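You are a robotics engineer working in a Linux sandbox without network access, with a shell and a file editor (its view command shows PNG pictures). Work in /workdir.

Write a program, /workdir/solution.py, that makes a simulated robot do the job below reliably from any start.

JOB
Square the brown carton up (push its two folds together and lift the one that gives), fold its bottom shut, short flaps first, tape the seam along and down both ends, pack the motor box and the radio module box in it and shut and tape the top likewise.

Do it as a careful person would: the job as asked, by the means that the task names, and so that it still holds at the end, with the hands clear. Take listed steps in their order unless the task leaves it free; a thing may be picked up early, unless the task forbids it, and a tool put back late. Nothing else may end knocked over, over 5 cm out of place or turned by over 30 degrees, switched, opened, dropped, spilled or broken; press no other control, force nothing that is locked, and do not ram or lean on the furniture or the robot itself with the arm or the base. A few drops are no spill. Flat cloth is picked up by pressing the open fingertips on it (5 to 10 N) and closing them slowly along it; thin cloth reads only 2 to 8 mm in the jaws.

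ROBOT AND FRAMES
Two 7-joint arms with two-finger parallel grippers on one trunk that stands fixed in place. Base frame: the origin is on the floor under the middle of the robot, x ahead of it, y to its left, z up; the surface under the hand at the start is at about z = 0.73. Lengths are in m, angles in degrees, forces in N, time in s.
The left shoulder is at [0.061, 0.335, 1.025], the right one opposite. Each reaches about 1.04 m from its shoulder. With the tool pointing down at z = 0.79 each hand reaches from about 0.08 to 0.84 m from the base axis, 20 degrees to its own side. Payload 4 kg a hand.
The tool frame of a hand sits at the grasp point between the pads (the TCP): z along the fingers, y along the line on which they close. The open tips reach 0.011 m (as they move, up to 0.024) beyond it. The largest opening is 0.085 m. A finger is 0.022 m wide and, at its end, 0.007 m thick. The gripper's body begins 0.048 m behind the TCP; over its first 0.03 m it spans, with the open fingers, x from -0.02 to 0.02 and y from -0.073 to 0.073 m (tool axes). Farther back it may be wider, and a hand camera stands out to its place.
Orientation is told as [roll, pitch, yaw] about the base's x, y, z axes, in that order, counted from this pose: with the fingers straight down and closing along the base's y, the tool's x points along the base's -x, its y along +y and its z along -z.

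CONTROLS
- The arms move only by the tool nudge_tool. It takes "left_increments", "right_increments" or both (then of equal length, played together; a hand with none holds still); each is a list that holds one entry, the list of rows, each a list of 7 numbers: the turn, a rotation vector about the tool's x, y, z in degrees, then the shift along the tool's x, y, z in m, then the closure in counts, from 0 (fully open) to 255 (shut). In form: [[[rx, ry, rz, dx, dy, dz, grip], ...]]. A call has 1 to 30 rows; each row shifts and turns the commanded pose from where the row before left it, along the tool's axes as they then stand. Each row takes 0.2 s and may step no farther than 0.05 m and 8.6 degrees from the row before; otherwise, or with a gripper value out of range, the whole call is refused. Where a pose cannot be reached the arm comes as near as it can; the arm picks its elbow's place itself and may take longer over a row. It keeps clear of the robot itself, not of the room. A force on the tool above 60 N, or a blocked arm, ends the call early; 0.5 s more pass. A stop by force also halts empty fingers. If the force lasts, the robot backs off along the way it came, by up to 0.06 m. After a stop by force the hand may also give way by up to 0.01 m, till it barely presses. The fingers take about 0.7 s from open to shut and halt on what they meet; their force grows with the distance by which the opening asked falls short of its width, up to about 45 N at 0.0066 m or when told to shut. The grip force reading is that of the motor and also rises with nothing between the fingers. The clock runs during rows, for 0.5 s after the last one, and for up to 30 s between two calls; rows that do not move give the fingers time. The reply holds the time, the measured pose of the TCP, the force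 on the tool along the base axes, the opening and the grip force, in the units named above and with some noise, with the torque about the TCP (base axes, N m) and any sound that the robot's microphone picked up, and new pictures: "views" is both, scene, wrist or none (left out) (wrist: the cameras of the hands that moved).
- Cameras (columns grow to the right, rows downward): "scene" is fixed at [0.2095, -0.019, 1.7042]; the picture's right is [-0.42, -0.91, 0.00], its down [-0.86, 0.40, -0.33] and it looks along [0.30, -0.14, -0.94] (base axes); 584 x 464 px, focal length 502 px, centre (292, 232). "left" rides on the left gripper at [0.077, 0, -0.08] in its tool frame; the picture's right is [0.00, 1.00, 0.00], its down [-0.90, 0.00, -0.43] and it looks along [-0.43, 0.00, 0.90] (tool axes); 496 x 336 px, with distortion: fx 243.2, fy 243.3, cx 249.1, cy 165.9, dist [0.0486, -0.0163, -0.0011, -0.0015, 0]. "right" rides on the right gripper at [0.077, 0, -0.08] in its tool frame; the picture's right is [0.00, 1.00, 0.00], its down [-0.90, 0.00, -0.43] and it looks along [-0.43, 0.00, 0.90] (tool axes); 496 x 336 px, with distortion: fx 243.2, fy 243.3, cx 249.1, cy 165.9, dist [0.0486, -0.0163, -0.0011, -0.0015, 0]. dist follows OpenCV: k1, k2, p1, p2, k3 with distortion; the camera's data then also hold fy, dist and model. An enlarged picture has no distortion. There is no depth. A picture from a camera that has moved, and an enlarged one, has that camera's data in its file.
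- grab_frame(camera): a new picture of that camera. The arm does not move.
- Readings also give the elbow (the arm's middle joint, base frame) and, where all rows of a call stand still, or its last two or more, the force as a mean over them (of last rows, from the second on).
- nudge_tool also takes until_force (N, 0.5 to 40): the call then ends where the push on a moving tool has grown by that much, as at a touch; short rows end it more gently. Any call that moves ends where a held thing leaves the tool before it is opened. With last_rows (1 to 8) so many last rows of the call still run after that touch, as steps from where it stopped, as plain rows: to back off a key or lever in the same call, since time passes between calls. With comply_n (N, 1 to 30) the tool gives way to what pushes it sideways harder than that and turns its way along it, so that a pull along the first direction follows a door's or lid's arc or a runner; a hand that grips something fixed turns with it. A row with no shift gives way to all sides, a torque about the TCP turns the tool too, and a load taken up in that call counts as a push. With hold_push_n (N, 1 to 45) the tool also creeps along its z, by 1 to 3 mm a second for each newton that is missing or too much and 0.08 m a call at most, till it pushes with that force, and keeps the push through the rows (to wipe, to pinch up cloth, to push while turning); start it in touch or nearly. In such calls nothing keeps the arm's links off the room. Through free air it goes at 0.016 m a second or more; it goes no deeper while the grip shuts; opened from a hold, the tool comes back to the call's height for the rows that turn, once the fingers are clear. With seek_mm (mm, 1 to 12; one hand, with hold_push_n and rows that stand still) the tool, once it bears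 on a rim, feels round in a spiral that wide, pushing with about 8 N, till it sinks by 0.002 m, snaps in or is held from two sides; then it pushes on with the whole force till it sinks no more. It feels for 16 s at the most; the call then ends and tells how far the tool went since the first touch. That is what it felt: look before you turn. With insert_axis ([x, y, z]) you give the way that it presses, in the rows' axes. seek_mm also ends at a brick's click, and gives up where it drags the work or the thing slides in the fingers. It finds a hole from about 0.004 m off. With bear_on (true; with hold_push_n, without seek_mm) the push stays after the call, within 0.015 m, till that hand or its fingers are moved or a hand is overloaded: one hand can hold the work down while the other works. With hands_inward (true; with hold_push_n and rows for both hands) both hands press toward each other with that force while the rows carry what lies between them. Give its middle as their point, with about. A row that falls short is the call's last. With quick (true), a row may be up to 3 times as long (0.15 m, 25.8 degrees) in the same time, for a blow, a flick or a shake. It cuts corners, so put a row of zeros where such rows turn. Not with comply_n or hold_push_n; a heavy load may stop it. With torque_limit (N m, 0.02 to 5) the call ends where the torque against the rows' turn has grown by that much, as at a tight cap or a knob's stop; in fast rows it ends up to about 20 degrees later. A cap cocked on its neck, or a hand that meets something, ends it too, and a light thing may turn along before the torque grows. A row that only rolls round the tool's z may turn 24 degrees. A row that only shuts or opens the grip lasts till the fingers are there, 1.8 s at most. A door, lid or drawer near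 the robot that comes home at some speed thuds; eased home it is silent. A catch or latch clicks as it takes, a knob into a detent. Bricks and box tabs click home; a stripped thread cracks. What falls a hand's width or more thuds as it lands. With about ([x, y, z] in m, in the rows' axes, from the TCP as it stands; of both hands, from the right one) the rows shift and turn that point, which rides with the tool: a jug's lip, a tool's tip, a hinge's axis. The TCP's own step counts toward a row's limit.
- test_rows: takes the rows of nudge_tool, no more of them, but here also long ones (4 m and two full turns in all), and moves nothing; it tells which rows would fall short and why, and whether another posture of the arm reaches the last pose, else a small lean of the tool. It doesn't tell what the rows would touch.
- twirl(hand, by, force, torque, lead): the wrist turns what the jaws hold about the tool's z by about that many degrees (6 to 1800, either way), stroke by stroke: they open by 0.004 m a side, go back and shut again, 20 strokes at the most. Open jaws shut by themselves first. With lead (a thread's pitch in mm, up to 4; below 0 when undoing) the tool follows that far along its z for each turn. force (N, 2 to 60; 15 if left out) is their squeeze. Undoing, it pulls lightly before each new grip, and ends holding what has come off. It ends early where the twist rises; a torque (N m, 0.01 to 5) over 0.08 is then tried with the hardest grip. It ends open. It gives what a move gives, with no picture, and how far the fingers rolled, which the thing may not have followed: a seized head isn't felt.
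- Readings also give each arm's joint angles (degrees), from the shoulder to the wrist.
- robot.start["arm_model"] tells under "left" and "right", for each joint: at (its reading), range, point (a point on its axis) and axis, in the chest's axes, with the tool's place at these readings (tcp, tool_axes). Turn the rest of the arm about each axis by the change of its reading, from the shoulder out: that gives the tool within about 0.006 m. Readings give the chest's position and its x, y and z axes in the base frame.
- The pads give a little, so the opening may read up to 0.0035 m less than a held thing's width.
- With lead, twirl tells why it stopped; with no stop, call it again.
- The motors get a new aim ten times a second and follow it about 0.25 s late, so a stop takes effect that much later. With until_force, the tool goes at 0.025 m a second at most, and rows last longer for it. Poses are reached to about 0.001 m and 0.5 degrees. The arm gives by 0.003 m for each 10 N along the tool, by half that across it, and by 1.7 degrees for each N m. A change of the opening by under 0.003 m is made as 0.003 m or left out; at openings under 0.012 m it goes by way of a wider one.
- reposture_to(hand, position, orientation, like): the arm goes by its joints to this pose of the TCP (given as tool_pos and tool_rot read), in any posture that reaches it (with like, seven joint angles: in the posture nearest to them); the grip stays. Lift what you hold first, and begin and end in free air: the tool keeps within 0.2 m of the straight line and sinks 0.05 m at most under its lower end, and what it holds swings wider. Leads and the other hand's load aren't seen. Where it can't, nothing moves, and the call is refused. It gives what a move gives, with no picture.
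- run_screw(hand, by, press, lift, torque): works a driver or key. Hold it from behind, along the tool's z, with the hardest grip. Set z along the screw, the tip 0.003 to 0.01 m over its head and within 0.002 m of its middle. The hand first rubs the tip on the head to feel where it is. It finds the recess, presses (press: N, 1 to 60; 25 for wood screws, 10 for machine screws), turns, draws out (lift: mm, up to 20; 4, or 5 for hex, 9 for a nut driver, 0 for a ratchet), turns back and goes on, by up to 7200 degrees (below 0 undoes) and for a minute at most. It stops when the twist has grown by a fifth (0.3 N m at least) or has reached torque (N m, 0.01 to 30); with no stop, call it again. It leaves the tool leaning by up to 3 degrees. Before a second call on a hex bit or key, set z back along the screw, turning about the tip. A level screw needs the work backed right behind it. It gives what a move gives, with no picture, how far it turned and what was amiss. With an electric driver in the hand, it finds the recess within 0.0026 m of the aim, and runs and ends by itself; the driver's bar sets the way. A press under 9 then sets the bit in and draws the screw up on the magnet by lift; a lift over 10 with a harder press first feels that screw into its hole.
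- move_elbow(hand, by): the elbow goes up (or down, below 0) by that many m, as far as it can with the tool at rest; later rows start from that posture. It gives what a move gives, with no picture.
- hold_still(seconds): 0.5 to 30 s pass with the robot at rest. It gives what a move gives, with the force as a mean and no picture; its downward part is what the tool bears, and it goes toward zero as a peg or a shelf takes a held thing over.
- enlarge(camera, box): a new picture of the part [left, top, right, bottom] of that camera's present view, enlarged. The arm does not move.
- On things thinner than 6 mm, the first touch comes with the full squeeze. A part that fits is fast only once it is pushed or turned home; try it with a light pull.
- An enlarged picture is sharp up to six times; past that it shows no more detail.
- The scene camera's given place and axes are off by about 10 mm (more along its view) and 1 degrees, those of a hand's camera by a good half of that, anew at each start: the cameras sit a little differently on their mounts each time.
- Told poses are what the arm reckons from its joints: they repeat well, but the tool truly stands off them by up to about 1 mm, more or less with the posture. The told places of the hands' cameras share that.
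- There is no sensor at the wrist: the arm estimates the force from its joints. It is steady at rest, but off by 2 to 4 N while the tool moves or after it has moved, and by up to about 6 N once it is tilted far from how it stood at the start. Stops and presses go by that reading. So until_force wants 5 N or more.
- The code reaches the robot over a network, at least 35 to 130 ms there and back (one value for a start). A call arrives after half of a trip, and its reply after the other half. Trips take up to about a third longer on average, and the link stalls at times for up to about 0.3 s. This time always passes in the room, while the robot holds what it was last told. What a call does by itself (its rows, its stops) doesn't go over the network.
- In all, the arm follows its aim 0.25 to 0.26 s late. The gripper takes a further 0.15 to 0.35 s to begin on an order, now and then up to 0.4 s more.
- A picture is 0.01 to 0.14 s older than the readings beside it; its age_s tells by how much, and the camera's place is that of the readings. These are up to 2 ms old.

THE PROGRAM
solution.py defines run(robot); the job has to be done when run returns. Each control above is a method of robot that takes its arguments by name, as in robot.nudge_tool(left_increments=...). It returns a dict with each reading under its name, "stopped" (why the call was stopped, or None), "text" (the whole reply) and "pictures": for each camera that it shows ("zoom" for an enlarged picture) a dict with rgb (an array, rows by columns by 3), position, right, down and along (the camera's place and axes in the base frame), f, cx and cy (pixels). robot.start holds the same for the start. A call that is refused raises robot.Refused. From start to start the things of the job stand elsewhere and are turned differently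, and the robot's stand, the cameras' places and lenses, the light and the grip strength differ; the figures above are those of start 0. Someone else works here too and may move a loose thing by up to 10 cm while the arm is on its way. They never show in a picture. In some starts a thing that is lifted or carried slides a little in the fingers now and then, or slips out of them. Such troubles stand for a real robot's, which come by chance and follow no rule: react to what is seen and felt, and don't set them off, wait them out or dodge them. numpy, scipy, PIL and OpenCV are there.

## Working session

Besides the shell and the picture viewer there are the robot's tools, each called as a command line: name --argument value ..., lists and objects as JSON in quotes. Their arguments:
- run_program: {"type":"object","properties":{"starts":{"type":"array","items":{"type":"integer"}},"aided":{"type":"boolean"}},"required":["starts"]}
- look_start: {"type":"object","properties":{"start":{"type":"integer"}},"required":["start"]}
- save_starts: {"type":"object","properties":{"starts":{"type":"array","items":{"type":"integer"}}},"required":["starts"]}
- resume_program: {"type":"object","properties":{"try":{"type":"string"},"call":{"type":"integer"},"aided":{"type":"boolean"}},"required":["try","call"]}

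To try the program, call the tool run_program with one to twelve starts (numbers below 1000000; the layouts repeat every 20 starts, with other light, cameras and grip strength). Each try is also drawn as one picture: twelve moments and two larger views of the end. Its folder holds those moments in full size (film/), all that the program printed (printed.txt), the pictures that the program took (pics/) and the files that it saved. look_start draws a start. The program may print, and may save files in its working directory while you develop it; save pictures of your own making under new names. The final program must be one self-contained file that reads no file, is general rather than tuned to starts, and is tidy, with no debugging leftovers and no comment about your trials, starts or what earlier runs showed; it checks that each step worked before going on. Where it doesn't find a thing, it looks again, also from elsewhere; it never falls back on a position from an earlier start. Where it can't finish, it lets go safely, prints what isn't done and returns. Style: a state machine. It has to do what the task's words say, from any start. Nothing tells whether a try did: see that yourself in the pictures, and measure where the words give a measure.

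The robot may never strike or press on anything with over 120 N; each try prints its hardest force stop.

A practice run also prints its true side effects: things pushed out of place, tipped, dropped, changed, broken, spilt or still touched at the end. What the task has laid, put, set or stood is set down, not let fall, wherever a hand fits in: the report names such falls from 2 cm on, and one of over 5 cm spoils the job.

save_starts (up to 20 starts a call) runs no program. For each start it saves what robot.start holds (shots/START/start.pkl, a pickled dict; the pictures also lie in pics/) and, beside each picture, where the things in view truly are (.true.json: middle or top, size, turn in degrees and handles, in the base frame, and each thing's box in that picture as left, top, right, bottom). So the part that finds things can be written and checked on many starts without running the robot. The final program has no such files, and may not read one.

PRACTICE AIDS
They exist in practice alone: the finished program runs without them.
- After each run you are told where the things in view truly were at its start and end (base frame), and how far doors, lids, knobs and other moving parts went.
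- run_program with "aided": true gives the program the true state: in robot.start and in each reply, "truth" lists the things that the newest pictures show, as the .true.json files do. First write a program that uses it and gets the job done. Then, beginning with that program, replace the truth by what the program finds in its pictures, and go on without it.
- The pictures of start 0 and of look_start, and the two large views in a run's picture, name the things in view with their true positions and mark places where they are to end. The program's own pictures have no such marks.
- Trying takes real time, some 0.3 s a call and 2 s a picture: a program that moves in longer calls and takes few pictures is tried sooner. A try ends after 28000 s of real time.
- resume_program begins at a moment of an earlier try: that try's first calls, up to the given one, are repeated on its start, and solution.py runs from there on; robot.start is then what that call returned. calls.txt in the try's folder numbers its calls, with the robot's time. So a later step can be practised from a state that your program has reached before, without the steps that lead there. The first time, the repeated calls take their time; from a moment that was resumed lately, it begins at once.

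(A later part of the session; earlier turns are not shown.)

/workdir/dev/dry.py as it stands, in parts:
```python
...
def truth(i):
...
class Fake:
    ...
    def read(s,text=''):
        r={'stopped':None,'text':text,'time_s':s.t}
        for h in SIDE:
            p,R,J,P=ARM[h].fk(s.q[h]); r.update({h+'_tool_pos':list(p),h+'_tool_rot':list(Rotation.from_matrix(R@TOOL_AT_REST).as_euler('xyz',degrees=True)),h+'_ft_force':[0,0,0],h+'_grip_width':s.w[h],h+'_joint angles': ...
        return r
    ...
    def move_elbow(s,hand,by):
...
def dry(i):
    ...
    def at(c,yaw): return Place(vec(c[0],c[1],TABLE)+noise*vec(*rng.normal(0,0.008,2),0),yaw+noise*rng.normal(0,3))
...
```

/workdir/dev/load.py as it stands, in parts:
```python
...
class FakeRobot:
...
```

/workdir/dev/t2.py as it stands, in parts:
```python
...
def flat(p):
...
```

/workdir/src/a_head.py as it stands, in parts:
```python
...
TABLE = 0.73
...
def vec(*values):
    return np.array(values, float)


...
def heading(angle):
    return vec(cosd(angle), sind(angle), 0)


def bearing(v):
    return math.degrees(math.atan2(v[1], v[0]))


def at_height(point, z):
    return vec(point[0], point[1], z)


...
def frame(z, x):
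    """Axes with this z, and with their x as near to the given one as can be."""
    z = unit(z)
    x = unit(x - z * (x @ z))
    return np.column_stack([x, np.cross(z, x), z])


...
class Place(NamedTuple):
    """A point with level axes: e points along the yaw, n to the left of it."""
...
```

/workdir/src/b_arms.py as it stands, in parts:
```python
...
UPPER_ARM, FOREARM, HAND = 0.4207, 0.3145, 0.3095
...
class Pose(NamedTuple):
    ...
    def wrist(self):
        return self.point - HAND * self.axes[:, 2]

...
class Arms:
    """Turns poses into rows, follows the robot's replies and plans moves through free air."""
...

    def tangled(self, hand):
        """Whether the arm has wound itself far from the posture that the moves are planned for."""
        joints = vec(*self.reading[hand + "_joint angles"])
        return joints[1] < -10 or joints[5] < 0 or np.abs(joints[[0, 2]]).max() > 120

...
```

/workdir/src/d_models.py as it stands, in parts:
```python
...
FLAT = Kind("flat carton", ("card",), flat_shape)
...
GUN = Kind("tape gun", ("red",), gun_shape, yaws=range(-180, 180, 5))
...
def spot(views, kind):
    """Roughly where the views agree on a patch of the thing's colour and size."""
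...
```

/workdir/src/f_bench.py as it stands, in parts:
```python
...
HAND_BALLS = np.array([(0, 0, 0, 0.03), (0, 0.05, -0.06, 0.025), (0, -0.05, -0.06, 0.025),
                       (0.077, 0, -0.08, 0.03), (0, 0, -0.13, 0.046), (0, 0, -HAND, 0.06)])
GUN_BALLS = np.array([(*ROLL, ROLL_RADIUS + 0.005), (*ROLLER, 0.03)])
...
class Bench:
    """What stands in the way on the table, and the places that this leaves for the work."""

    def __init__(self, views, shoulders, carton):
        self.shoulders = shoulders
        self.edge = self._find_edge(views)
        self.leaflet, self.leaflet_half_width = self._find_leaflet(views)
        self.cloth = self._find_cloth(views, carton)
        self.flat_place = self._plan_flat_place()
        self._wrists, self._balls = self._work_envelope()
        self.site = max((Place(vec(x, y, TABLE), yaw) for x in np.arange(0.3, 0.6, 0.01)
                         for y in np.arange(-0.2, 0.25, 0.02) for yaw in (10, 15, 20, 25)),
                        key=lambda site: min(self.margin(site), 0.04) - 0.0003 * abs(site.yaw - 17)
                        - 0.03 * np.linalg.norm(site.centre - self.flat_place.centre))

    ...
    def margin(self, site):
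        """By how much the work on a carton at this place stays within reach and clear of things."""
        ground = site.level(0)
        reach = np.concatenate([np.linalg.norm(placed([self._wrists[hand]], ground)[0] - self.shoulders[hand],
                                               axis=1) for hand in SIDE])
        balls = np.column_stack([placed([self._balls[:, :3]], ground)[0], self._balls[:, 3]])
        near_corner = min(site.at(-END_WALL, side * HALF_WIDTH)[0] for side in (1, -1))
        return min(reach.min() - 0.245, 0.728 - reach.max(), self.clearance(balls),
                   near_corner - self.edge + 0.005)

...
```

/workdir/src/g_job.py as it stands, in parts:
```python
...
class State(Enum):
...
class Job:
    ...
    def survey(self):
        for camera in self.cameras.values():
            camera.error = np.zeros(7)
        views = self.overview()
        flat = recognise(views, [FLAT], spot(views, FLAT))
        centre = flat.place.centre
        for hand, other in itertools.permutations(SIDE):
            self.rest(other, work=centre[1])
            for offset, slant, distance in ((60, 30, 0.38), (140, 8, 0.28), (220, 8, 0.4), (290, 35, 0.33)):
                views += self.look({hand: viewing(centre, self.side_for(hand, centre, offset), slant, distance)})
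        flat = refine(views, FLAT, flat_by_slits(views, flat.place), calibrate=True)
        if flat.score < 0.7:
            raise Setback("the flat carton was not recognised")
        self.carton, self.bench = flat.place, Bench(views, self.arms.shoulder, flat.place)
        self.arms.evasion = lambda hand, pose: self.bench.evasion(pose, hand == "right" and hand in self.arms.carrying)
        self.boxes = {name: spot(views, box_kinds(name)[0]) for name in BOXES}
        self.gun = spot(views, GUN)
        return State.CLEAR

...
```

```bash
cd /workdir && cat dev/dry.py dev/ik.py dev/hook.py dev/x.py
```

```text
"""kinematic dry run: python3 dev/dry.py [-v] [-r seed] layouts..."""
import sys,io,contextlib,inspect
_argv=sys.argv[1:]; sys.argv=sys.argv[:1]
exec(open('/workdir/dev/ik.py').read().split("if __name__")[0])
VERB='-v' in _argv; SEED=int(_argv[_argv.index('-r')+1]) if '-r' in _argv else None
def truth(i):
    T={}
    for f in glob.glob(f'/workdir/shots/{i}/pics/*.true.json'):
        for t in json.load(open(f))['things']:
            if t['name']=='folded orange t-shirt' and t['centre'][2]<0.75: continue
            T[t['name']]=t
    for f in glob.glob(f'/workdir/runs/04[45]_start{i}/log.pkl'):
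        for x in pickle.load(open(f,'rb')):
            for t in things(x[3] or []):
                if t['name']=='folded orange t-shirt' and t['centre'][2]<0.75: continue
                T.setdefault(t['name'],t)
    return T
def seg(a,b,n): return a+np.linspace(0,1,n)[:,None]*(b-a)
def body(h,q,gun):
    tcp,R,J,P=ARM[h].fk(q); pose=Pose(tcp,R,0)
    links=np.vstack([np.column_stack([seg(P[1],P[3],8),np.full(8,0.05)]),np.column_stack([seg(P[3],P[5],7),np.full(7,0.045)]),np.column_stack([seg(P[5],tcp-0.13*R[:,2],4),np.full(4,0.045)])])
    hand=balls_of(pose,np.array([(0,0,0,0.02),(0,0.045,-0.06,0.022),(0,-0.045,-0.06,0.022),(0.077,0,-0.08,0.025)]))
    if gun: hand=np.vstack([hand,balls_of(pose,np.array([(*ROLL,0.05),(*ROLLER,0.02)]))])
    return links,hand
class Fake:
    class Refused(Exception): pass
    def __init__(s,i):
        s.start=FakeRobot(i).start; s.q={h:vec(*s.start[h+'_joint angles']) for h in SIDE}; s.cmd={h:ARM[h].fk(s.q[h])[:2] for h in SIDE}; s.w={h:OPEN for h in SIDE}; s.t=0; s.notes={}; s.job=None; s.calls=0
        s.start=dict(s.start,**s.read()); s.hold=None
    def read(s,text=''):
        r={'stopped':None,'text':text,'time_s':s.t}
        for h in SIDE:
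            p,R,J,P=ARM[h].fk(s.q[h]); r.update({h+'_tool_pos':list(p),h+'_tool_rot':list(Rotation.from_matrix(R@TOOL_AT_REST).as_euler('xyz',degrees=True)),h+'_ft_force':[0,0,0],h+'_grip_width':s.w[h],h+'_joint angles':list(s.q[h]),h+'_elbow':list(P[3])})
        return r
    def where(s):
        f=sys._getframe(); out=[]
        while f:
            if 'g_job' in f.f_code.co_filename and f.f_code.co_name not in('run','<lambda>','see','look','see_carton'): out.append(f'{f.f_code.co_name}:{f.f_lineno}')
            if f.f_code.co_name=='travel': out.append('T')
            f=f.f_back
        return ('U.' if s.job.upright else '')+'/'.join(out[::-1])
    def note(s,w,what,v,worse=min):
        k=(w,what); s.notes[k]=worse(s.notes.get(k,v),v)
    def check(s,w,hands):
        B={h:body(h,s.q[h],h=='right' and h in s.job.arms.carrying) for h in SIDE}; A={h:np.vstack(B[h]) for h in SIDE}
        d=(np.linalg.norm(A['left'][:,None,:3]-A['right'][None,:,:3],axis=2)-A['left'][:,3:]-A['right'][:,3]).min()
        if d<0.015: s.note(w,'arms',round(d*1000))
        for h in hands:
            q=s.q[h]; L,H=B[h]; n=h[0]
            if q[5]<12: s.note(w,n+'J6',round(q[5]))
            if q[5]>115: s.note(w,n+'J6hi',round(q[5]),max)
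            if q[3]<12: s.note(w,n+'J4lo',round(q[3]))
            if q[3]>143: s.note(w,n+'J4hi',round(q[3]),max)
            if q[1]<-10: s.note(w,n+'J2',round(q[1]))
            for j in(0,2,4,6):
                if abs(q[j])>(168 if j>2 else 125): s.note(w,f'{n}J{j+1}',round(abs(q[j])),max)
            if L[7,2]<0.98: s.note(w,n+'elbow',round(L[7,2],2))
            d=(L[:,2]-L[:,3]).min()-TABLE
            if d<0.02: s.note(w,n+'table',round(d*1000))
            d=(A[h][:,1]-A[h][:,3]).min()-s.wall
            if d<0.02: s.note(w,n+'wall',round(d*1000))
            d=s.bench.clearance(A[h])
            if d<0.008: s.note(w,n+'leaf/cloth',round(d*1000))
            for name,(pl,half) in s.obstacles().items():
                C=A[h] if '/T' in w else np.vstack([L,H[3:4]]) if name=='carton' else L
                d=(np.linalg.norm(np.maximum(np.abs(pl.local(C[:,:3]))-half,0),axis=1)-C[:,3]).min()
                if d<0.005: s.note(w,n+name,round(d*1000))
    def obstacles(s):
        o={}; j=s.job
        if s.height: o['carton']=(j.carton.level(TABLE),vec(*s.height))
        if j.gun is not None and 'right' not in j.arms.carrying: o['gun']=(Place(j.gun.at(0.045,0),j.gun.yaw),vec(0.155,0.06,0.058))
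        if 'left' not in j.arms.carrying:
            for n,p in j.boxes.items(): o[n[:5]]=(p,vec(*BOXES[n][1])*[0.5,0.5,1])
        return o
    def nudge_tool(s,until_force=None,**k):
        rows={h[:-11]:v[0] for h,v in k.items()}; w=s.where(); text=''; s.calls+=1
        for i in range(len(next(iter(rows.values())))):
            for h,rr in rows.items():
                r=vec(*rr[i]); assert np.linalg.norm(r[:3])<=8.6 and np.linalg.norm(r[3:6])<=0.05,(w,r)
                p,R=s.cmd[h]; new=(p+R@r[3:6],turned(R,r[:3]))
                if np.abs(r[:6]).max()>1e-9: s.q[h]=follow(h,s.q[h],s.cmd[h],[new],sub=2 if min(abs(s.q[h][5]),s.q[h][3])<25 else 1)
                s.cmd[h]=new; s.w[h]=OPEN*(1-r[6]/255); t,Rt,_,_=ARM[h].fk(s.q[h])
                e=np.linalg.norm(t-new[0]); a=np.linalg.norm(turn_between(Rt,new[1]))
                if e>0.002 or a>1.5: s.note(w,h[0]+'SHORT',round(max(e*1000,a)),max)
            s.t+=0.2; s.check(w,rows)
        s.t+=0.6
        if VERB: print(f'{w:60s}',*[f"{h[0]}{[int(x) for x in s.q[h]]}" for h in rows],file=sys.stderr)
        r=s.read(text); f=sys._getframe()
        while f:
            if f.f_code.co_name=='take': r[f.f_locals['hand']+'_grip_width']=f.f_locals['grip'].width
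            f=f.f_back
        return r
    def move_elbow(s,hand,by):
        q=s.q[hand]; z0=ARM[hand].fk(q)[3][3,2]; w=s.where()
        for _ in range(300):
            t,R,J,P=ARM[hand].fk(q); n=np.linalg.svd(J)[2][-1]; dz=ARM[hand].fk(q+n)[3][3,2]-P[3,2]
            q2=ARM[hand].solve(q+1.5*n*np.sign(dz*by),*s.cmd[hand]); z=ARM[hand].fk(q2)[3][3,2]
            if (z-P[3,2])*np.sign(by)<2e-5 or abs(z-z0)>abs(by): break
            q=s.q[hand]=q2; s.check(w,[hand])
        s.t+=3
        if VERB: print(f'{w:60s} elbow',hand[0],[int(x) for x in q],file=sys.stderr)
        return s.read()
    def reposture_to(s,hand,position,orientation,like):
        R=Rotation.from_euler('xyz',orientation,degrees=True).as_matrix()@TOOL_AT_REST; q0=s.q[hand]; p0=s.cmd[hand][0]; w=s.where(); p=vec(*position)
        q=ARM[hand].solve(vec(*like),p,R,it=30); s.cmd[hand]=(p,R); dev=0
        for u in np.linspace(0,1,20):
            s.q[hand]=q0+u*(q-q0); t=ARM[hand].fk(s.q[hand])[0]; dev=max(dev,np.linalg.norm(seg(p0,p,20)-t,axis=1).min())
        s.note(w,hand[0]+'REPOSTURE',round(dev,2),max); s.t+=4
        return s.read()
def dry(i):
    global recognise,refine,spot,still_there,flat_by_slits,tape_share,Bench
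    T=truth(i); rb=Fake(i); job=rb.job=Job(rb); rng=np.random.default_rng(SEED and SEED*100+i); noise=0 if SEED is None else 1
    ts=T.get('folded orange t-shirt',{'centre':[0.44,0.27,0]})['centre']; rb.wall=ts[1]-1.06; rb.height=None
    def at(c,yaw): return Place(vec(c[0],c[1],TABLE)+noise*vec(*rng.normal(0,0.008,2),0),yaw+noise*rng.normal(0,3))
    t=T['brown carton']; P={FLAT.name:at(vec(*t['centre'])+0.07*heading(t['yaw']),t['yaw'])}
    for n in BOXES: P[n]=at(T[n]['centre'],T[n]['yaw'])
    t=T.get('red tape gun',{'centre':[ts[0]+0.05,ts[1]-0.87,0],'yaw':10}); P[GUN.name]=at(vec(*t['centre'])+spin(Z,t['yaw'])@vec(-0.047,-0.017,0),t['yaw'])
    t=T.get('carton leaflet',{'centre':[ts[0]+0.32,ts[1]-0.55,0],'yaw':-90}); lf=Place(at_height(vec(*t['centre'])-0.0975*heading(t['yaw']+90),TABLE),t['yaw']+90)
    B=globals().setdefault('_Bench',Bench)
    class Bench(B):
        _find_edge=staticmethod(lambda v: ts[0]-0.2); _find_leaflet=staticmethod(lambda v:(lf,0.22))
        _find_cloth=staticmethod(lambda v,c: np.array([[ts[0]-0.115,ts[1]-0.125],[ts[0]+0.105,ts[1]+0.38]]))
    rb.bench=Bench([],job.arms.shoulder,P[FLAT.name])
    job.snap=lambda hands=SIDE: [None for h in hands]
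    def recognise(views,kinds,place,radius=0):
        k=kinds[0]
        if k.name in P: place=P.pop(k.name) if k is not FLAT and job.bench else P[k.name] if not job.bench else place
        if 'carton' in k.name:
            rb.height=None if k is FLAT else (0.12,0.0735,0.207) if k is TUBE else (0.1035,0.0735,TOP[job.upright]-TABLE+0.071*cosd(min(k.angles)))
            if k is not FLAT: place=Place(place.centre+noise*vec(*rng.normal(0,0.004,2),0),place.yaw+noise*rng.normal(0,1))
        return Sighting(k,place,vec(*k.angles),1)
    refine=lambda views,kind,place,calibrate=False: Sighting(kind,place,vec(*kind.angles),1)
    spot=lambda views,kind: P[kind.name]; still_there=lambda *a: True; flat_by_slits=lambda v,p: p; tape_share=lambda *a: 1.0
    for name,val in globals().get('STUBS',{}).items(): setattr(job,name,val)
    cc=job.carry_carton
    def carry(*a,**k):
        h,rb.height=rb.height,None; cc(*a,**k)
    job.carry_carton=carry
    out=io.StringIO()
    with contextlib.redirect_stdout(out): job.run(State.SURVEY)
    b=rb.bench; lines=out.getvalue().split('\n')
    print(f'== {i}: site {b.site.centre[:2]} {b.site.yaw} m={b.margin(b.site):.3f} flat {b.flat_place.centre[:2]} t={rb.t:.0f} calls={rb.calls}',[l for l in lines if 'setback' in l or 'not done' in l][:3])
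    by={}
    for (w,what),v in rb.notes.items(): by.setdefault(w,[]).append(f'{what}={v}')
    for w,v in by.items(): print('    ',w,*v)
if __name__=='__main__':
    for i in [int(a) for k,a in enumerate(_argv) if a.isdigit() and _argv[k-1]!='-r']: dry(i)
exec(open('/workdir/dev/load.py').read())
START=FakeRobot(0).start; CH=vec(*START['chest position'])
class Arm:
    def __init__(s,h):
        m=START['arm_model'][h]; s.at=vec(*m['at']); s.p=np.array(m['point'])+CH; s.a=np.array([unit(vec(*a)) for a in m['axis']]); s.tcp=vec(*m['tcp'])+CH
        s.R=frame(vec(*m['tool_axes'][2]),vec(*m['tool_axes'][0])); s.lim=np.array(m['range'])
    def fk(s,q):
        R=np.eye(3); t=np.zeros(3); P=[];A=[]
        for i in range(7):
            p=R@s.p[i]+t; a=R@s.a[i]; P.append(p); A.append(a)
            th=math.radians(q[i]-s.at[i]); K=np.array([[0,-a[2],a[1]],[a[2],0,-a[0]],[-a[1],a[0],0]]); Q=np.eye(3)+math.sin(th)*K+(1-math.cos(th))*K@K
            R=Q@R; t=Q@(t-p)+p
        tcp=R@s.tcp+t; P=np.array(P); A=np.array(A)
        return tcp,R@s.R,np.vstack([np.cross(A,tcp-P).T,A.T]),P
    def solve(s,q,p,R,W=np.ones(7),pull=None,it=6,damp=1e-4):
        q=np.array(q,float)
        for k in range(it):
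            t,Rt,J,_=s.fk(q); e=np.r_[p-t,Rotation.from_matrix(R@Rt.T).as_rotvec()]
            Wk=W.copy()
            for _ in range(3):
                Ji=(J*Wk).T@np.linalg.inv((J*Wk)@J.T+damp*np.eye(6)); dq=np.degrees(Ji@e)
                if pull is not None and k==0: dq+=(np.eye(7)-Ji@J)@pull(q)
                bad=((q+dq<s.lim[:,0])|(q+dq>s.lim[:,1]))&(Wk>0)
                if not bad.any(): break
                Wk=Wk*~bad
            q=np.clip(q+dq,s.lim[:,0],s.lim[:,1])
            if np.abs(e).max()<2e-4: break
        return q
ARM={h:Arm(h) for h in SIDE}
def follow(h,q,start,poses,sub=2,**k):
    last=start
    for p in poses:
        tb=turn_between(last[1],p[1])
        for s in np.arange(1,sub+1)/sub: q=ARM[h].solve(q,last[0]+s*(p[0]-last[0]),turned(last[1],s*tb),**k)
        last=p
    return q
if __name__=='__main__':
    for n,before,rows,after,stop in pickle.load(open(f'/workdir/runs/{sys.argv[1]}/rows.pkl','rb')):
        for h in rows[0]:
            if stop or len(rows)<2: continue
            q=follow(h,before[h][1],before[h][0],[r[h] for r in rows])
            print(n,h[0],len(rows),np.round(before[h][1]).astype(int),np.round(after[h]).astype(int),np.round(q-after[h]).astype(int))


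# ---- DEV HOOK
import pickle as _pk, traceback as _tb, time as _time, os as _os
np.set_printoptions(precision=3, suppress=True, linewidth=200)
_VERBOSE=True; _T={}; _LOG=[]; _N=[0]; _FRESH=set()
import sys as _sys, types as _types
_m=_types.ModuleType('sol'); _sys.modules['sol']=_m
for _c in (Place,Camera,Bench,Pose): _c.__module__='sol'; setattr(_m,_c.__name__,_c)
class _Spy:
    def __init__(s,r):
        s._r=r; s.start=dict(r.start); s.Refused=r.Refused; s.note(r.start)
        if s.start['time_s']>0.5:
            z=_pk.load(open('/workdir/shots/0/start.pkl','rb')); s.start.setdefault('arm_model',z['arm_model']); s.start.update(pictures=z['pictures'])
            s.start.setdefault('chest position',z['chest position'])
    def note(s,r):
        t=r.get('truth')
        if t:
            t=t['things'] if isinstance(t,dict) else t
            _T.update({x['name']:x for x in t}); _FRESH.update(x['name'] for x in t)
    def __getattr__(s,n):
        def f(**k):
            _N[0]+=1; r=getattr(s._r,n)(**k); s.note(r)
            if n=='reposture_to': print(f'      [{_N[0]}] reposture',k['hand'],[int(q) for q in r[k['hand']+'_joint angles']])
            if n=='grab_frame': _LOG.append((_N[0],k['camera'],r['pictures'][k['camera']]))
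            for l in r['text'].split('\n'):
                if 'short by' in l or (l.startswith('heard') and set(l[7:].split(', '))-{'rip'}): print(f'      [{_N[0]}]',l[:150])
            if r.get('stopped'): print(f'      [{_N[0]}] stop:',r['stopped'][:130])
            return r
        return f
def _truth(kind):
    if kind.name in BOXES: t=_T[kind.name]; return vec(*t['centre']),t['yaw'],90
    if kind is GUN: t=_T['red tape gun']; return vec(*t['centre'])+spin(Z,t['yaw'])@vec(-0.047,-0.017,0),t['yaw'],360
    t=_T['brown carton']
    if kind is FLAT: return vec(*t['centre'])+0.07*heading(t['yaw']),t['yaw'],360
    if 'brown carton back wall' in _T and 'brown carton back wall' in _FRESH: return (vec(*t['centre'])+vec(*_T['brown carton back wall']['centre']))/2,t['yaw'],90
    return vec(*t['centre']),t['yaw'],90
def _flaps(): return ' '.join(sorted(''.join(w[0] for w in k.split()[2:]).upper()+f"{t['now']:.0f}" for k,t in _T.items() if 'now' in t and k in _FRESH))
_recognise=recognise
def recognise(views,kinds,place,radius=0.13):
    t0=_time.process_time(); s=_recognise(views,kinds,place,radius); e=''
    try: c,y,p=_truth(s.kind); e=f"err {(1000*(s.place.centre-c))[:2].round(1)} {wrap(s.place.yaw-y,p):.1f} "+(_flaps() if len(s.angles) and (s.score<0.8 or _VERBOSE) else '')
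    except KeyError: pass
    print(f"   [{_N[0]}] saw {s.kind.name} {s.place.centre[:2]} {s.place.yaw:.1f} {s.angles.round(0)} q={s.score:.2f} moved {1000*np.linalg.norm(s.place.centre-place.centre):.0f} {e} ({_time.process_time()-t0:.1f}s)")
    _FRESH.clear(); return s
def _wrap_state(name):
    f=getattr(Job,name)
    def g(self):
        a=self.arms; print(f"   [{_N[0]}] t={a.reading['time_s']:.0f}",*[[int(q) for q in a.reading[h+'_joint angles']] for h in SIDE])
        try: _pk.dump({k:v for k,v in self.__dict__.items() if k not in('robot','arms')}|{'state':name},open(f'job_{_N[0]}.pkl','wb'))
        except Exception as e: print('pickle',e)
        try: r=f(self)
        except Setback as e:
            print('      at',[(x.name,x.lineno) for x in _tb.extract_tb(e.__traceback__)[1:4]],*[(a.measured(h).point,[int(q) for q in a.reading[h+'_joint angles']]) for h in SIDE]); raise
        if name=='survey':
            b=self.bench; print('   cams',*[(c.error*[1000,1000,1000,1,1,1,1]).round(1) for c in self.cameras.values()]); print(f'   edge {b.edge:.3f} leaflet',b.leaflet.centre[:2],b.leaflet.yaw,round(b.leaflet_half_width,3),'cloth',None if b.cloth is None else b.cloth.ravel(),'flat',b.flat_place.centre[:2],'site',b.site.centre[:2],b.site.yaw,round(b.margin(b.site),3))
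        if name=='tape': print('   heard',{k:a.heard.count(k) for k in set(a.heard)})
        return r
    setattr(Job,name,g)
for _s in State:
    if hasattr(Job,_s.name.lower()): _wrap_state(_s.name.lower())
_run=run
def _show(a,tag=''):
    print('     ',tag,*[f"{h[0]} lag {(1000*a.lag(h)).round(1)} F {a.force(h).round(1)} w {a.measured(h).width}" for h in SIDE],_flaps())
def _resumed(robot,run,n):
    job=Job(robot); d=_pk.load(open(f'/workdir/runs/{run}/job_{n}.pkl','rb')); st=d.pop('state'); job.__dict__.update(d); _N[0]=n
    if job.bench: job.arms.evasion=lambda hand,pose: job.bench.evasion(pose,hand=='right' and hand in job.arms.carrying)
    for h in SIDE:
        if job.arms.aim[h].width>0.083: job.arms.aim[h]=job.arms.aim[h].opened(OPEN)
    return job,State[st.upper()]
def run(robot):
    try:
        if 'experiment' in globals(): experiment(_Spy(robot))
        else: _run(_Spy(robot))
    finally: _pk.dump(_LOG,open('views.pkl','wb')); _pk.dump(_ROWS,open('rows.pkl','wb'))
_move=Arms.move
def _move2(self,paths,step=0.04,turn=8.0,rest=0,touch=None):
    r=_move(self,paths,step,turn,rest,touch)
    if max(np.linalg.norm(self.lag(h)) for h in paths)>0.003 or max(np.linalg.norm(self.force(h)) for h in paths)>9:
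        fr=_sys._getframe(1); print(f'      [{_N[0]}] {fr.f_code.co_name}',*[f"{h[0]} lag {(1000*self.lag(h)).round(0)} F {self.force(h).round(0)}" for h in paths])
    return r
Arms.move=_move2
_still=still_there
def still_there(views,sighting):
    ex=fo=0
    for view in views:
        o=Outline(view,sighting.solids); ex+=len(o.pixels); d=np.linalg.norm(view.position-np.vstack(sighting.solids),axis=1).min()
        o.snap(view.mask(sighting.kind.colours),round(0.007*view.focal[0]/max(d,0.1))); fo+=len(o.pixels)
    print(f'      [{_N[0]}] confirm {sighting.kind.name} {fo}/{ex}'); return _still(views,sighting)
_ROWS=[]; _play=Arms._play
def _play2(self,rows,limits):
    before={h:(tuple(self.aim[h]),self.reading[h+'_joint angles']) for h in SIDE}; _play(self,rows,limits)
    _ROWS.append((_N[0],before,[{h:tuple(p) for h,p in r.items()} for r in rows],{h:self.reading[h+'_joint angles'] for h in SIDE},self.reading['stopped']))
    for h in rows[0]:
        q=self.reading[h+'_joint angles']
        if self.reading[h+'_elbow'][2]<0.98 or abs(q[5])>112 or max(abs(q[i]) for i in(0,2,4,6))>168: print(f'      [{_N[0]}] joints',h,[int(x) for x in q],'elbow',self.reading[h+'_elbow'])
Arms._play=_play2
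def experiment(robot):
    job,st=_resumed(robot,'051_start0',85); arms=job.arms
    job.look(both(lambda hand: viewing(job.carton.at(0, 0, 0.1), heading(SIDE[hand] * 65), 45, 0.35)))
    start=Place(vec(0.461-0.0335,-0.199,0.8335),1.3); end=job.bench.site.level(0.883); pinch=start.centre; lift=0.93; angle=90
    def q(tag): print(tag,*[[int(x) for x in arms.reading[h+'_joint angles']]+[arms.reading[h+'_elbow'][2]] for h in SIDE])
    for hand, pose in pinching_poses(start.level(pinch[2] + 0.16), 0, 0.05).items():
        arms.travel({hand: pose})
    q('over')
    arms.move(paths_of([pinching_poses(start, 0, 0.03), pinching_poses(start, 0, 0.012)]), step=0.025); q('down')
    arms.move(pinching_poses(start, 0, -0.006), step=0.003, rest=2)
    arms.move(pinching_poses(start.level(lift), 0, -0.006),step=0.015); q('lift')
    for i,share in enumerate(np.linspace(0, 1, 7)[1:]):
        place = Place(at_height(pinch + share * (end.centre - pinch), lift), start.yaw + share * (end.yaw - start.yaw))
        arms.move(pinching_poses(place, share * angle, -0.006),step=0.015,turn=7); q(share)
        if i in(3,5):
            t=arms.reading['time_s']; arms.reading=robot.move_elbow(hand='left',by=0.3); q('elbow'); print(arms.reading['text'][:300],arms.reading['time_s']-t); _show(arms)
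    arms.move(pinching_poses(end, angle, -0.006), step=0.005, rest=2); q('set')
    arms.move(pinching_poses(end, angle, 0.01), step=0.003)
    arms.move(paths_of([pinching_poses(end.level(end.centre[2] + 0.03), angle, 0.035), pinching_poses(end.level(1.0), angle, 0.055)])); q('up')
    job.rest(*SIDE, work=end.centre[1]); q('rest')
    job.carton=job.bench.site; job.see_standing([0],[0]); q('see')
    job.overview(); q('ov')
```

```bash
cd /workdir && cat dev/layouts.py | head -30; python3 dev/layouts.py | cut -c1-220; cat dev/load.py
```

```text
import json,glob,numpy as np
def layout(s):
    T={}
    for f in glob.glob(f'/workdir/shots/{s}/pics/*.true.json'):
        for t in json.load(open(f))['things']: T[t['name']]=t
    return T
if __name__=='__main__':
    import cv2
    names=set()
    ims=[]
    for s in range(20):
        T=layout(s); names|=set(T)
        o=[]
        im=np.full((300,420,3),255,np.uint8)
        def px(p): return (int((0.65-p[1])*280),int((1.1-p[0])*280))
        def rect(c,sx,sy,yaw,col):
            u=np.array([np.cos(np.radians(yaw)),np.sin(np.radians(yaw))]); v=np.array([-u[1],u[0]])
            P=[px(np.array(c[:2])+a*sx/2*u+b*sy/2*v) for a,b in((1,1),(1,-1),(-1,-1),(-1,1))]
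            cv2.polylines(im,[np.array(P)],True,col,1); return P
        for k,col in(('brown carton',(0,100,160)),('motor box',(255,0,0)),('radio module box',(0,160,0)),('red tape gun',(0,0,255)),('folded orange t-shirt',(0,140,255)),('carton leaflet',(0,0,0))):
            t=T.get(k)
            if not t: o.append(' '*19); continue
            c=np.array(t['centre']); y=t['yaw']; o.append('%5.2f %5.2f %5.0f |'%(c[0],c[1],y))
            if k=='brown carton':
                u=np.array([np.cos(np.radians(y)),np.sin(np.radians(y)),0]); rect(c+0.07*u,0.34,0.236,y,col); cv2.circle(im,px(c-0.1*u),3,col,-1)
            else: rect(c,t['size'][0],t['size'][1],y,col)
        ts=T.get('folded orange t-shirt')
        if ts:
            cv2.line(im,px((ts['centre'][0]-0.19,0.6)),px((ts['centre'][0]-0.19,-0.8)),(150,150,150)); cv2.line(im,px((0.1,ts['centre'][1]-1.06)),px((1,ts['centre'][1]-1.06)),(150,150,150))
        for y in(0.335,-0.335): cv2.circle(im,px((0.061,y)),6,(90,90,90),-1)
 0  0.42 -0.20   -88 |  0.50  0.08    68 |  0.69  0.03    99 |  0.51 -0.63     0 |  0.49  0.27   -89 |  0.83 -0.28   -94 |
 1  0.31 -0.16   -69 |  0.54  0.14   -90 |  0.47 -0.01   156 |  0.39 -0.53    20 |  0.39  0.32   -91 |  0.72 -0.25   -97 |
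 2  0.48 -0.20   -78 |  0.49  0.17   149 |  0.51  0.01   150 |  0.54 -0.50     3 |  0.54  0.37   -89 |                    
 3  0.36 -0.21   -60 |  0.37  0.03   178 |  0.47  0.05    82 |  0.48 -0.52    22 |  0.39  0.32   -91 |  0.72 -0.11  -100 |
 4  0.51 -0.19  -113 |  0.40  0.01   140 |  0.57  0.04   -52 |  0.49 -0.53    -4 |  0.44  0.32   -91 |  0.79 -0.29   -84 |
 5  0.50 -0.12   -77 |  0.60  0.22    98 |  0.47  0.08    -9 |  0.46 -0.48    23 |  0.44  0.42   -91 |  0.74 -0.12   -80 |
 6  0.48 -0.09  -132 |  0.32  0.11    63 |  0.48  0.12   143 |  0.46 -0.43    30 |  0.39  0.42   -91 |  0.77 -0.16   -88 |
 7  0.33 -0.10   -97 |  0.46  0.11    70 |  0.31  0.10  -174 |  0.52 -0.49    -7 |  0.39  0.42   -91 |  0.65 -0.13   -89 |
 8  0.37 -0.29   -56 |  0.31 -0.01   163 |  0.47  0.04   114 |  0.52 -0.65    -4 |                      0.73 -0.20   -93 |
 9  0.47  0.04   -99 |  0.57  0.20   -92 |  0.46  0.26  -168 |                      0.54  0.47   -91 |                    
10  0.63 -0.10   -99 |  0.38 -0.08   176 |  0.59  0.09   -52 |  0.60 -0.58    27 |  0.49  0.32   -91 |  0.87 -0.20   -91 |
11  0.54 -0.21  -121 |  0.46  0.01   136 |  0.45  0.13     0 |  0.49 -0.56   -16 |  0.49  0.32   -89 |  0.82 -0.30   -94 |
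12  0.49 -0.12    15 |  0.57  0.10    -5 |  0.50  0.21   140 |  0.53 -0.37    16 |  0.49  0.42   -91 |                    
13  0.48 -0.02     7 |  0.35  0.13  -154 |  0.46  0.15  -137 |  0.49 -0.43    21 |  0.49  0.37   -89 |  0.82 -0.13  -101 |
14  0.41 -0.03   -89 |  0.32  0.13   152 |  0.43  0.23    63 |                      0.44  0.47   -91 |  0.74  0.06   -79 |
15  0.60 -0.10  -112 |  0.48  0.13  -107 |  0.42 -0.07    -8 |                      0.54  0.32   -91 |                    
16  0.42 -0.01   -79 |  0.42  0.27    26 |  0.57  0.18  -102 |  0.53 -0.34     6 |  0.44  0.47   -89 |  0.79 -0.02   -87 |
17  0.47 -0.10  -104 |  0.60  0.11   134 |  0.65 -0.07   104 |  0.58 -0.44    10 |  0.49  0.37   -91 |                    
18  0.36 -0.32   -69 |  0.43 -0.10    27 |  0.55  0.05   142 |  0.56 -0.62    15 |  0.39  0.27   -89 |                    
19  0.49 -0.16   -91 |  0.57  0.09  -132 |  0.39  0.05     6 |  0.52 -0.48    10 |  0.49  0.37   -91 |  0.83 -0.26   -92 |
{'radio module box', 'brown carton left top flap', 'brown carton left bottom flap', 'brown carton right bottom flap', 'folded orange t-shirt', 'brown carton left wall', 'brown carton back wall', 'motor box', 'brown carto
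import glob,sys,json,pickle
for f in sorted(glob.glob('/workdir/src/*.py')): exec(compile(open(f).read(),f,'exec'))
np.set_printoptions(precision=4,suppress=True,linewidth=170)
class FakeRobot:
    def __init__(s,i): s.start=pickle.load(open(f'/workdir/shots/{i}/start.pkl','rb'))
from PIL import Image
def save(im,f='/workdir/view/m.png'): Image.fromarray(im).save(f)
def things(t): return t['things'] if isinstance(t,dict) else t
def overlay(view,solids=None,colours=None,scale=2,reach=3):
    im=cv2.resize((view.rgb*170).clip(0,255).astype(np.uint8),None,fx=scale,fy=scale,interpolation=cv2.INTER_CUBIC)
    if solids is not None:
        o=Outline(view,solids)
        for p in o.pixels: cv2.circle(im,tuple(np.round((p+0.5)*scale-0.5).astype(int)),1,(255,0,255),-1)
        o.snap(view.mask(colours),reach)
        for p,m in zip(o.pixels,o.misses(solids)): cv2.circle(im,tuple(np.round((p+0.5)*scale-0.5).astype(int)),1,(0,255,0) if abs(m)<1.5 else (0,0,255),-1)
    return im
def grid(ims,cols):
    ims=list(ims)+[np.zeros_like(ims[0])]*(-len(ims)%cols)
    return np.vstack([np.hstack(ims[i:i+cols]) for i in range(0,len(ims),cols)])
def load_log(run):
    log=pickle.load(open(f'/workdir/runs/{run}/log.pkl','rb')); cams={}; out=[]; tr={}
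    for tag,h,pic,t in log:
        if h not in cams: cams[h]=Camera(pic)
        out.append((tag,h,View(pic,cams[h]))); tr.update({x['name']:x for x in things(t or [])})
    return out,cams,tr
```

View /workdir/start0/pics/000_scene.png

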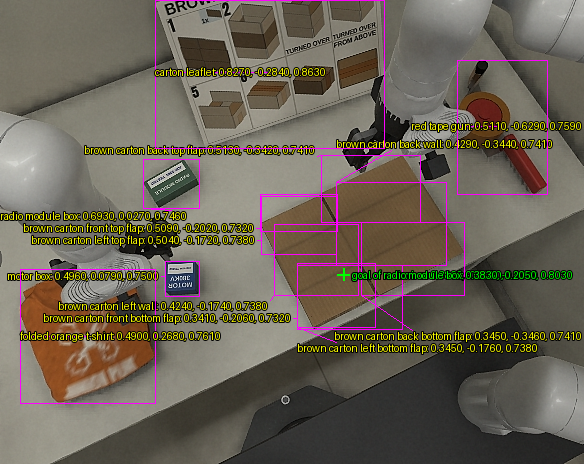

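```bash
cd /workdir && python3 - <<'E'
import re
def sub(f,a,b,n=1):
    s=open(f).read(); assert s.count(a)>=1,(f,a); s=s.replace(a,b) if n==0 else s.replace(a,b,n); open(f,'w').write(s)
sub('src/b_arms.py','''    def tangled(self, hand):''','''    def raise_elbows(self, *hands):
        """Swing up each elbow that has drifted aside, about the line from its shoulder to its wrist."""
        for hand in hands:
            line = frame(self.aim[hand].wrist - self.shoulder[hand], Z)
            if abs(bearing((vec(*self.reading[hand + "_elbow"]) - self.shoulder[hand]) @ line)) > 12:
                self.reading = self.robot.move_elbow(hand=hand, by=0.3)

    def tangled(self, hand):''')
sub('src/f_bench.py','def __init__(self, views, shoulders, carton):\n        self.shoulders = shoulders\n','def __init__(self, views, shoulders, carton, gun):\n        self.shoulders = shoulders\n        self.right_end = gun.centre[1] - 0.14\n')
sub('src/f_bench.py','(0, 0, -HAND, 0.06)','(0, 0, -HAND, 0.048)')
sub('src/f_bench.py','''                   near_corner - self.edge + 0.005)''','''                   near_corner - self.edge + 0.005, np.min(balls[:, 1] - balls[:, 3]) - self.right_end - 0.02)''')
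sub('src/g_job.py','''        self.carton, self.bench = flat.place, Bench(views, self.arms.shoulder, flat.place)
''','''        self.carton, self.gun = flat.place, spot(views, GUN)
        self.bench = Bench(views, self.arms.shoulder, self.carton, self.gun)
''')
sub('src/g_job.py','''        self.gun = spot(views, GUN)
        return State.CLEAR''','''        return State.CLEAR''')
sub('dev/dry.py','Bench([],job.arms.shoulder,P[FLAT.name])',"Bench([],job.arms.shoulder,P[FLAT.name],Place(P[GUN.name].at(0.035,0.017),0))")
sub('dev/dry.py',"spot=lambda views,kind: P[kind.name]","spot=lambda views,kind: Place(P[kind.name].at(0.035,0.017),P[kind.name].yaw) if kind is GUN else P[kind.name]")
E
cat > dev/sites.py <<'E'
import sys
a=sys.argv; sys.argv=['x']; __name__='x'
exec(open('/workdir/dev/dry.py').read())
for i in range(20):
    T=truth(i); ts=T.get('folded orange t-shirt',{'centre':[0.44,0.27,0]})['centre']
    t=T.get('carton leaflet',{'centre':[ts[0]+0.32,ts[1]-0.55,0],'yaw':-90}); lf=Place(at_height(vec(*t['centre'])-0.0975*heading(t['yaw']+90),TABLE),t['yaw']+90)
    g=T.get('red tape gun',{'centre':[ts[0]+0.05,ts[1]-0.87,0],'yaw':10})
    class B(Bench):
        _find_edge=staticmethod(lambda v: ts[0]-0.2); _find_leaflet=staticmethod(lambda v:(lf,0.22))
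        _find_cloth=staticmethod(lambda v,c: np.array([[ts[0]-0.115,ts[1]-0.125],[ts[0]+0.105,ts[1]+0.38]]))
    b=B([],Arms(FakeRobot(i)).shoulder,None,Place(vec(*g['centre']),0))
    print(i,'T',np.round(ts[:2],2),'foot',lf.centre[:2].round(2),round(lf.yaw),'end %.2f wall %.2f'%(b.right_end,ts[1]-1.06),'flat',b.flat_place.centre[:2].round(2),'site',b.site.centre[:2].round(2),b.site.yaw,round(b.margin(b.site),3))
E
python3 dev/sites.py
```

```text
0 T [0.49 0.27] foot [ 0.73 -0.28] -4 end -0.77 wall -0.79 flat [ 0.46 -0.12] site [ 0.45 -0.18] 20 0.041
1 T [0.39 0.32] foot [ 0.62 -0.23] -7 end -0.67 wall -0.74 flat [ 0.46 -0.07] site [ 0.4  -0.18] 15 0.021
2 T [0.54 0.37] foot [ 0.76 -0.18] 0 end -0.64 wall -0.69 flat [ 0.49 -0.02] site [ 0.49 -0.08] 15 0.028
3 T [0.39 0.32] foot [ 0.63 -0.09] -10 end -0.66 wall -0.74 flat [ 0.45 -0.07] site [ 0.43 -0.18] 20 0.022
4 T [0.44 0.32] foot [ 0.7 -0.3] 6 end -0.67 wall -0.74 flat [ 0.46 -0.07] site [ 0.46 -0.16] 20 0.041
5 T [0.44 0.42] foot [ 0.65 -0.13] 10 end -0.62 wall -0.64 flat [0.46 0.03] site [ 0.44 -0.14] 20 0.021
6 T [0.39 0.42] foot [ 0.67 -0.16] 2 end -0.57 wall -0.64 flat [0.46 0.03] site [ 0.46 -0.08] 20 0.023
7 T [0.39 0.42] foot [ 0.55 -0.13] 1 end -0.63 wall -0.64 flat [0.39 0.03] site [0.4  0.24] 10 0.001
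8 T [0.44 0.27] foot [ 0.63 -0.19] -3 end -0.79 wall -0.79 flat [ 0.46 -0.12] site [ 0.41 -0.2 ] 15 0.037
9 T [0.54 0.47] foot [ 0.76 -0.08] 0 end -0.54 wall -0.59 flat [0.49 0.08] site [ 0.5  -0.04] 15 0.025
10 T [0.49 0.32] foot [ 0.77 -0.2 ] -1 end -0.72 wall -0.74 flat [ 0.46 -0.07] site [ 0.45 -0.18] 20 0.04
11 T [0.49 0.32] foot [ 0.73 -0.29] -4 end -0.70 wall -0.74 flat [ 0.46 -0.07] site [ 0.45 -0.18] 20 0.041
12 T [0.49 0.42] foot [ 0.76 -0.05] 5 end -0.51 wall -0.64 flat [0.46 0.03] site [ 0.47 -0.02] 20 0.026
13 T [0.49 0.37] foot [ 0.73 -0.11] -11 end -0.57 wall -0.69 flat [ 0.46 -0.02] site [ 0.47 -0.06] 20 0.03
14 T [0.44 0.47] foot [0.64 0.04] 11 end -0.54 wall -0.59 flat [0.45 0.08] site [ 0.46 -0.06] 20 0.019
15 T [0.54 0.32] foot [ 0.76 -0.23] 0 end -0.69 wall -0.74 flat [ 0.49 -0.07] site [ 0.49 -0.08] 15 0.028
16 T [0.44 0.47] foot [ 0.69 -0.03] 3 end -0.48 wall -0.59 flat [0.46 0.08] site [ 0.47 -0.  ] 20 0.023
17 T [0.49 0.37] foot [ 0.71 -0.18] 0 end -0.58 wall -0.69 flat [ 0.46 -0.02] site [ 0.47 -0.08] 20 0.029
18 T [0.39 0.27] foot [ 0.61 -0.28] 0 end -0.76 wall -0.79 flat [ 0.46 -0.12] site [ 0.4 -0.2] 15 0.031
19 T [0.49 0.37] foot [ 0.74 -0.26] -2 end -0.62 wall -0.69 flat [ 0.46 -0.02] site [ 0.47 -0.1 ] 20 0.036
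```

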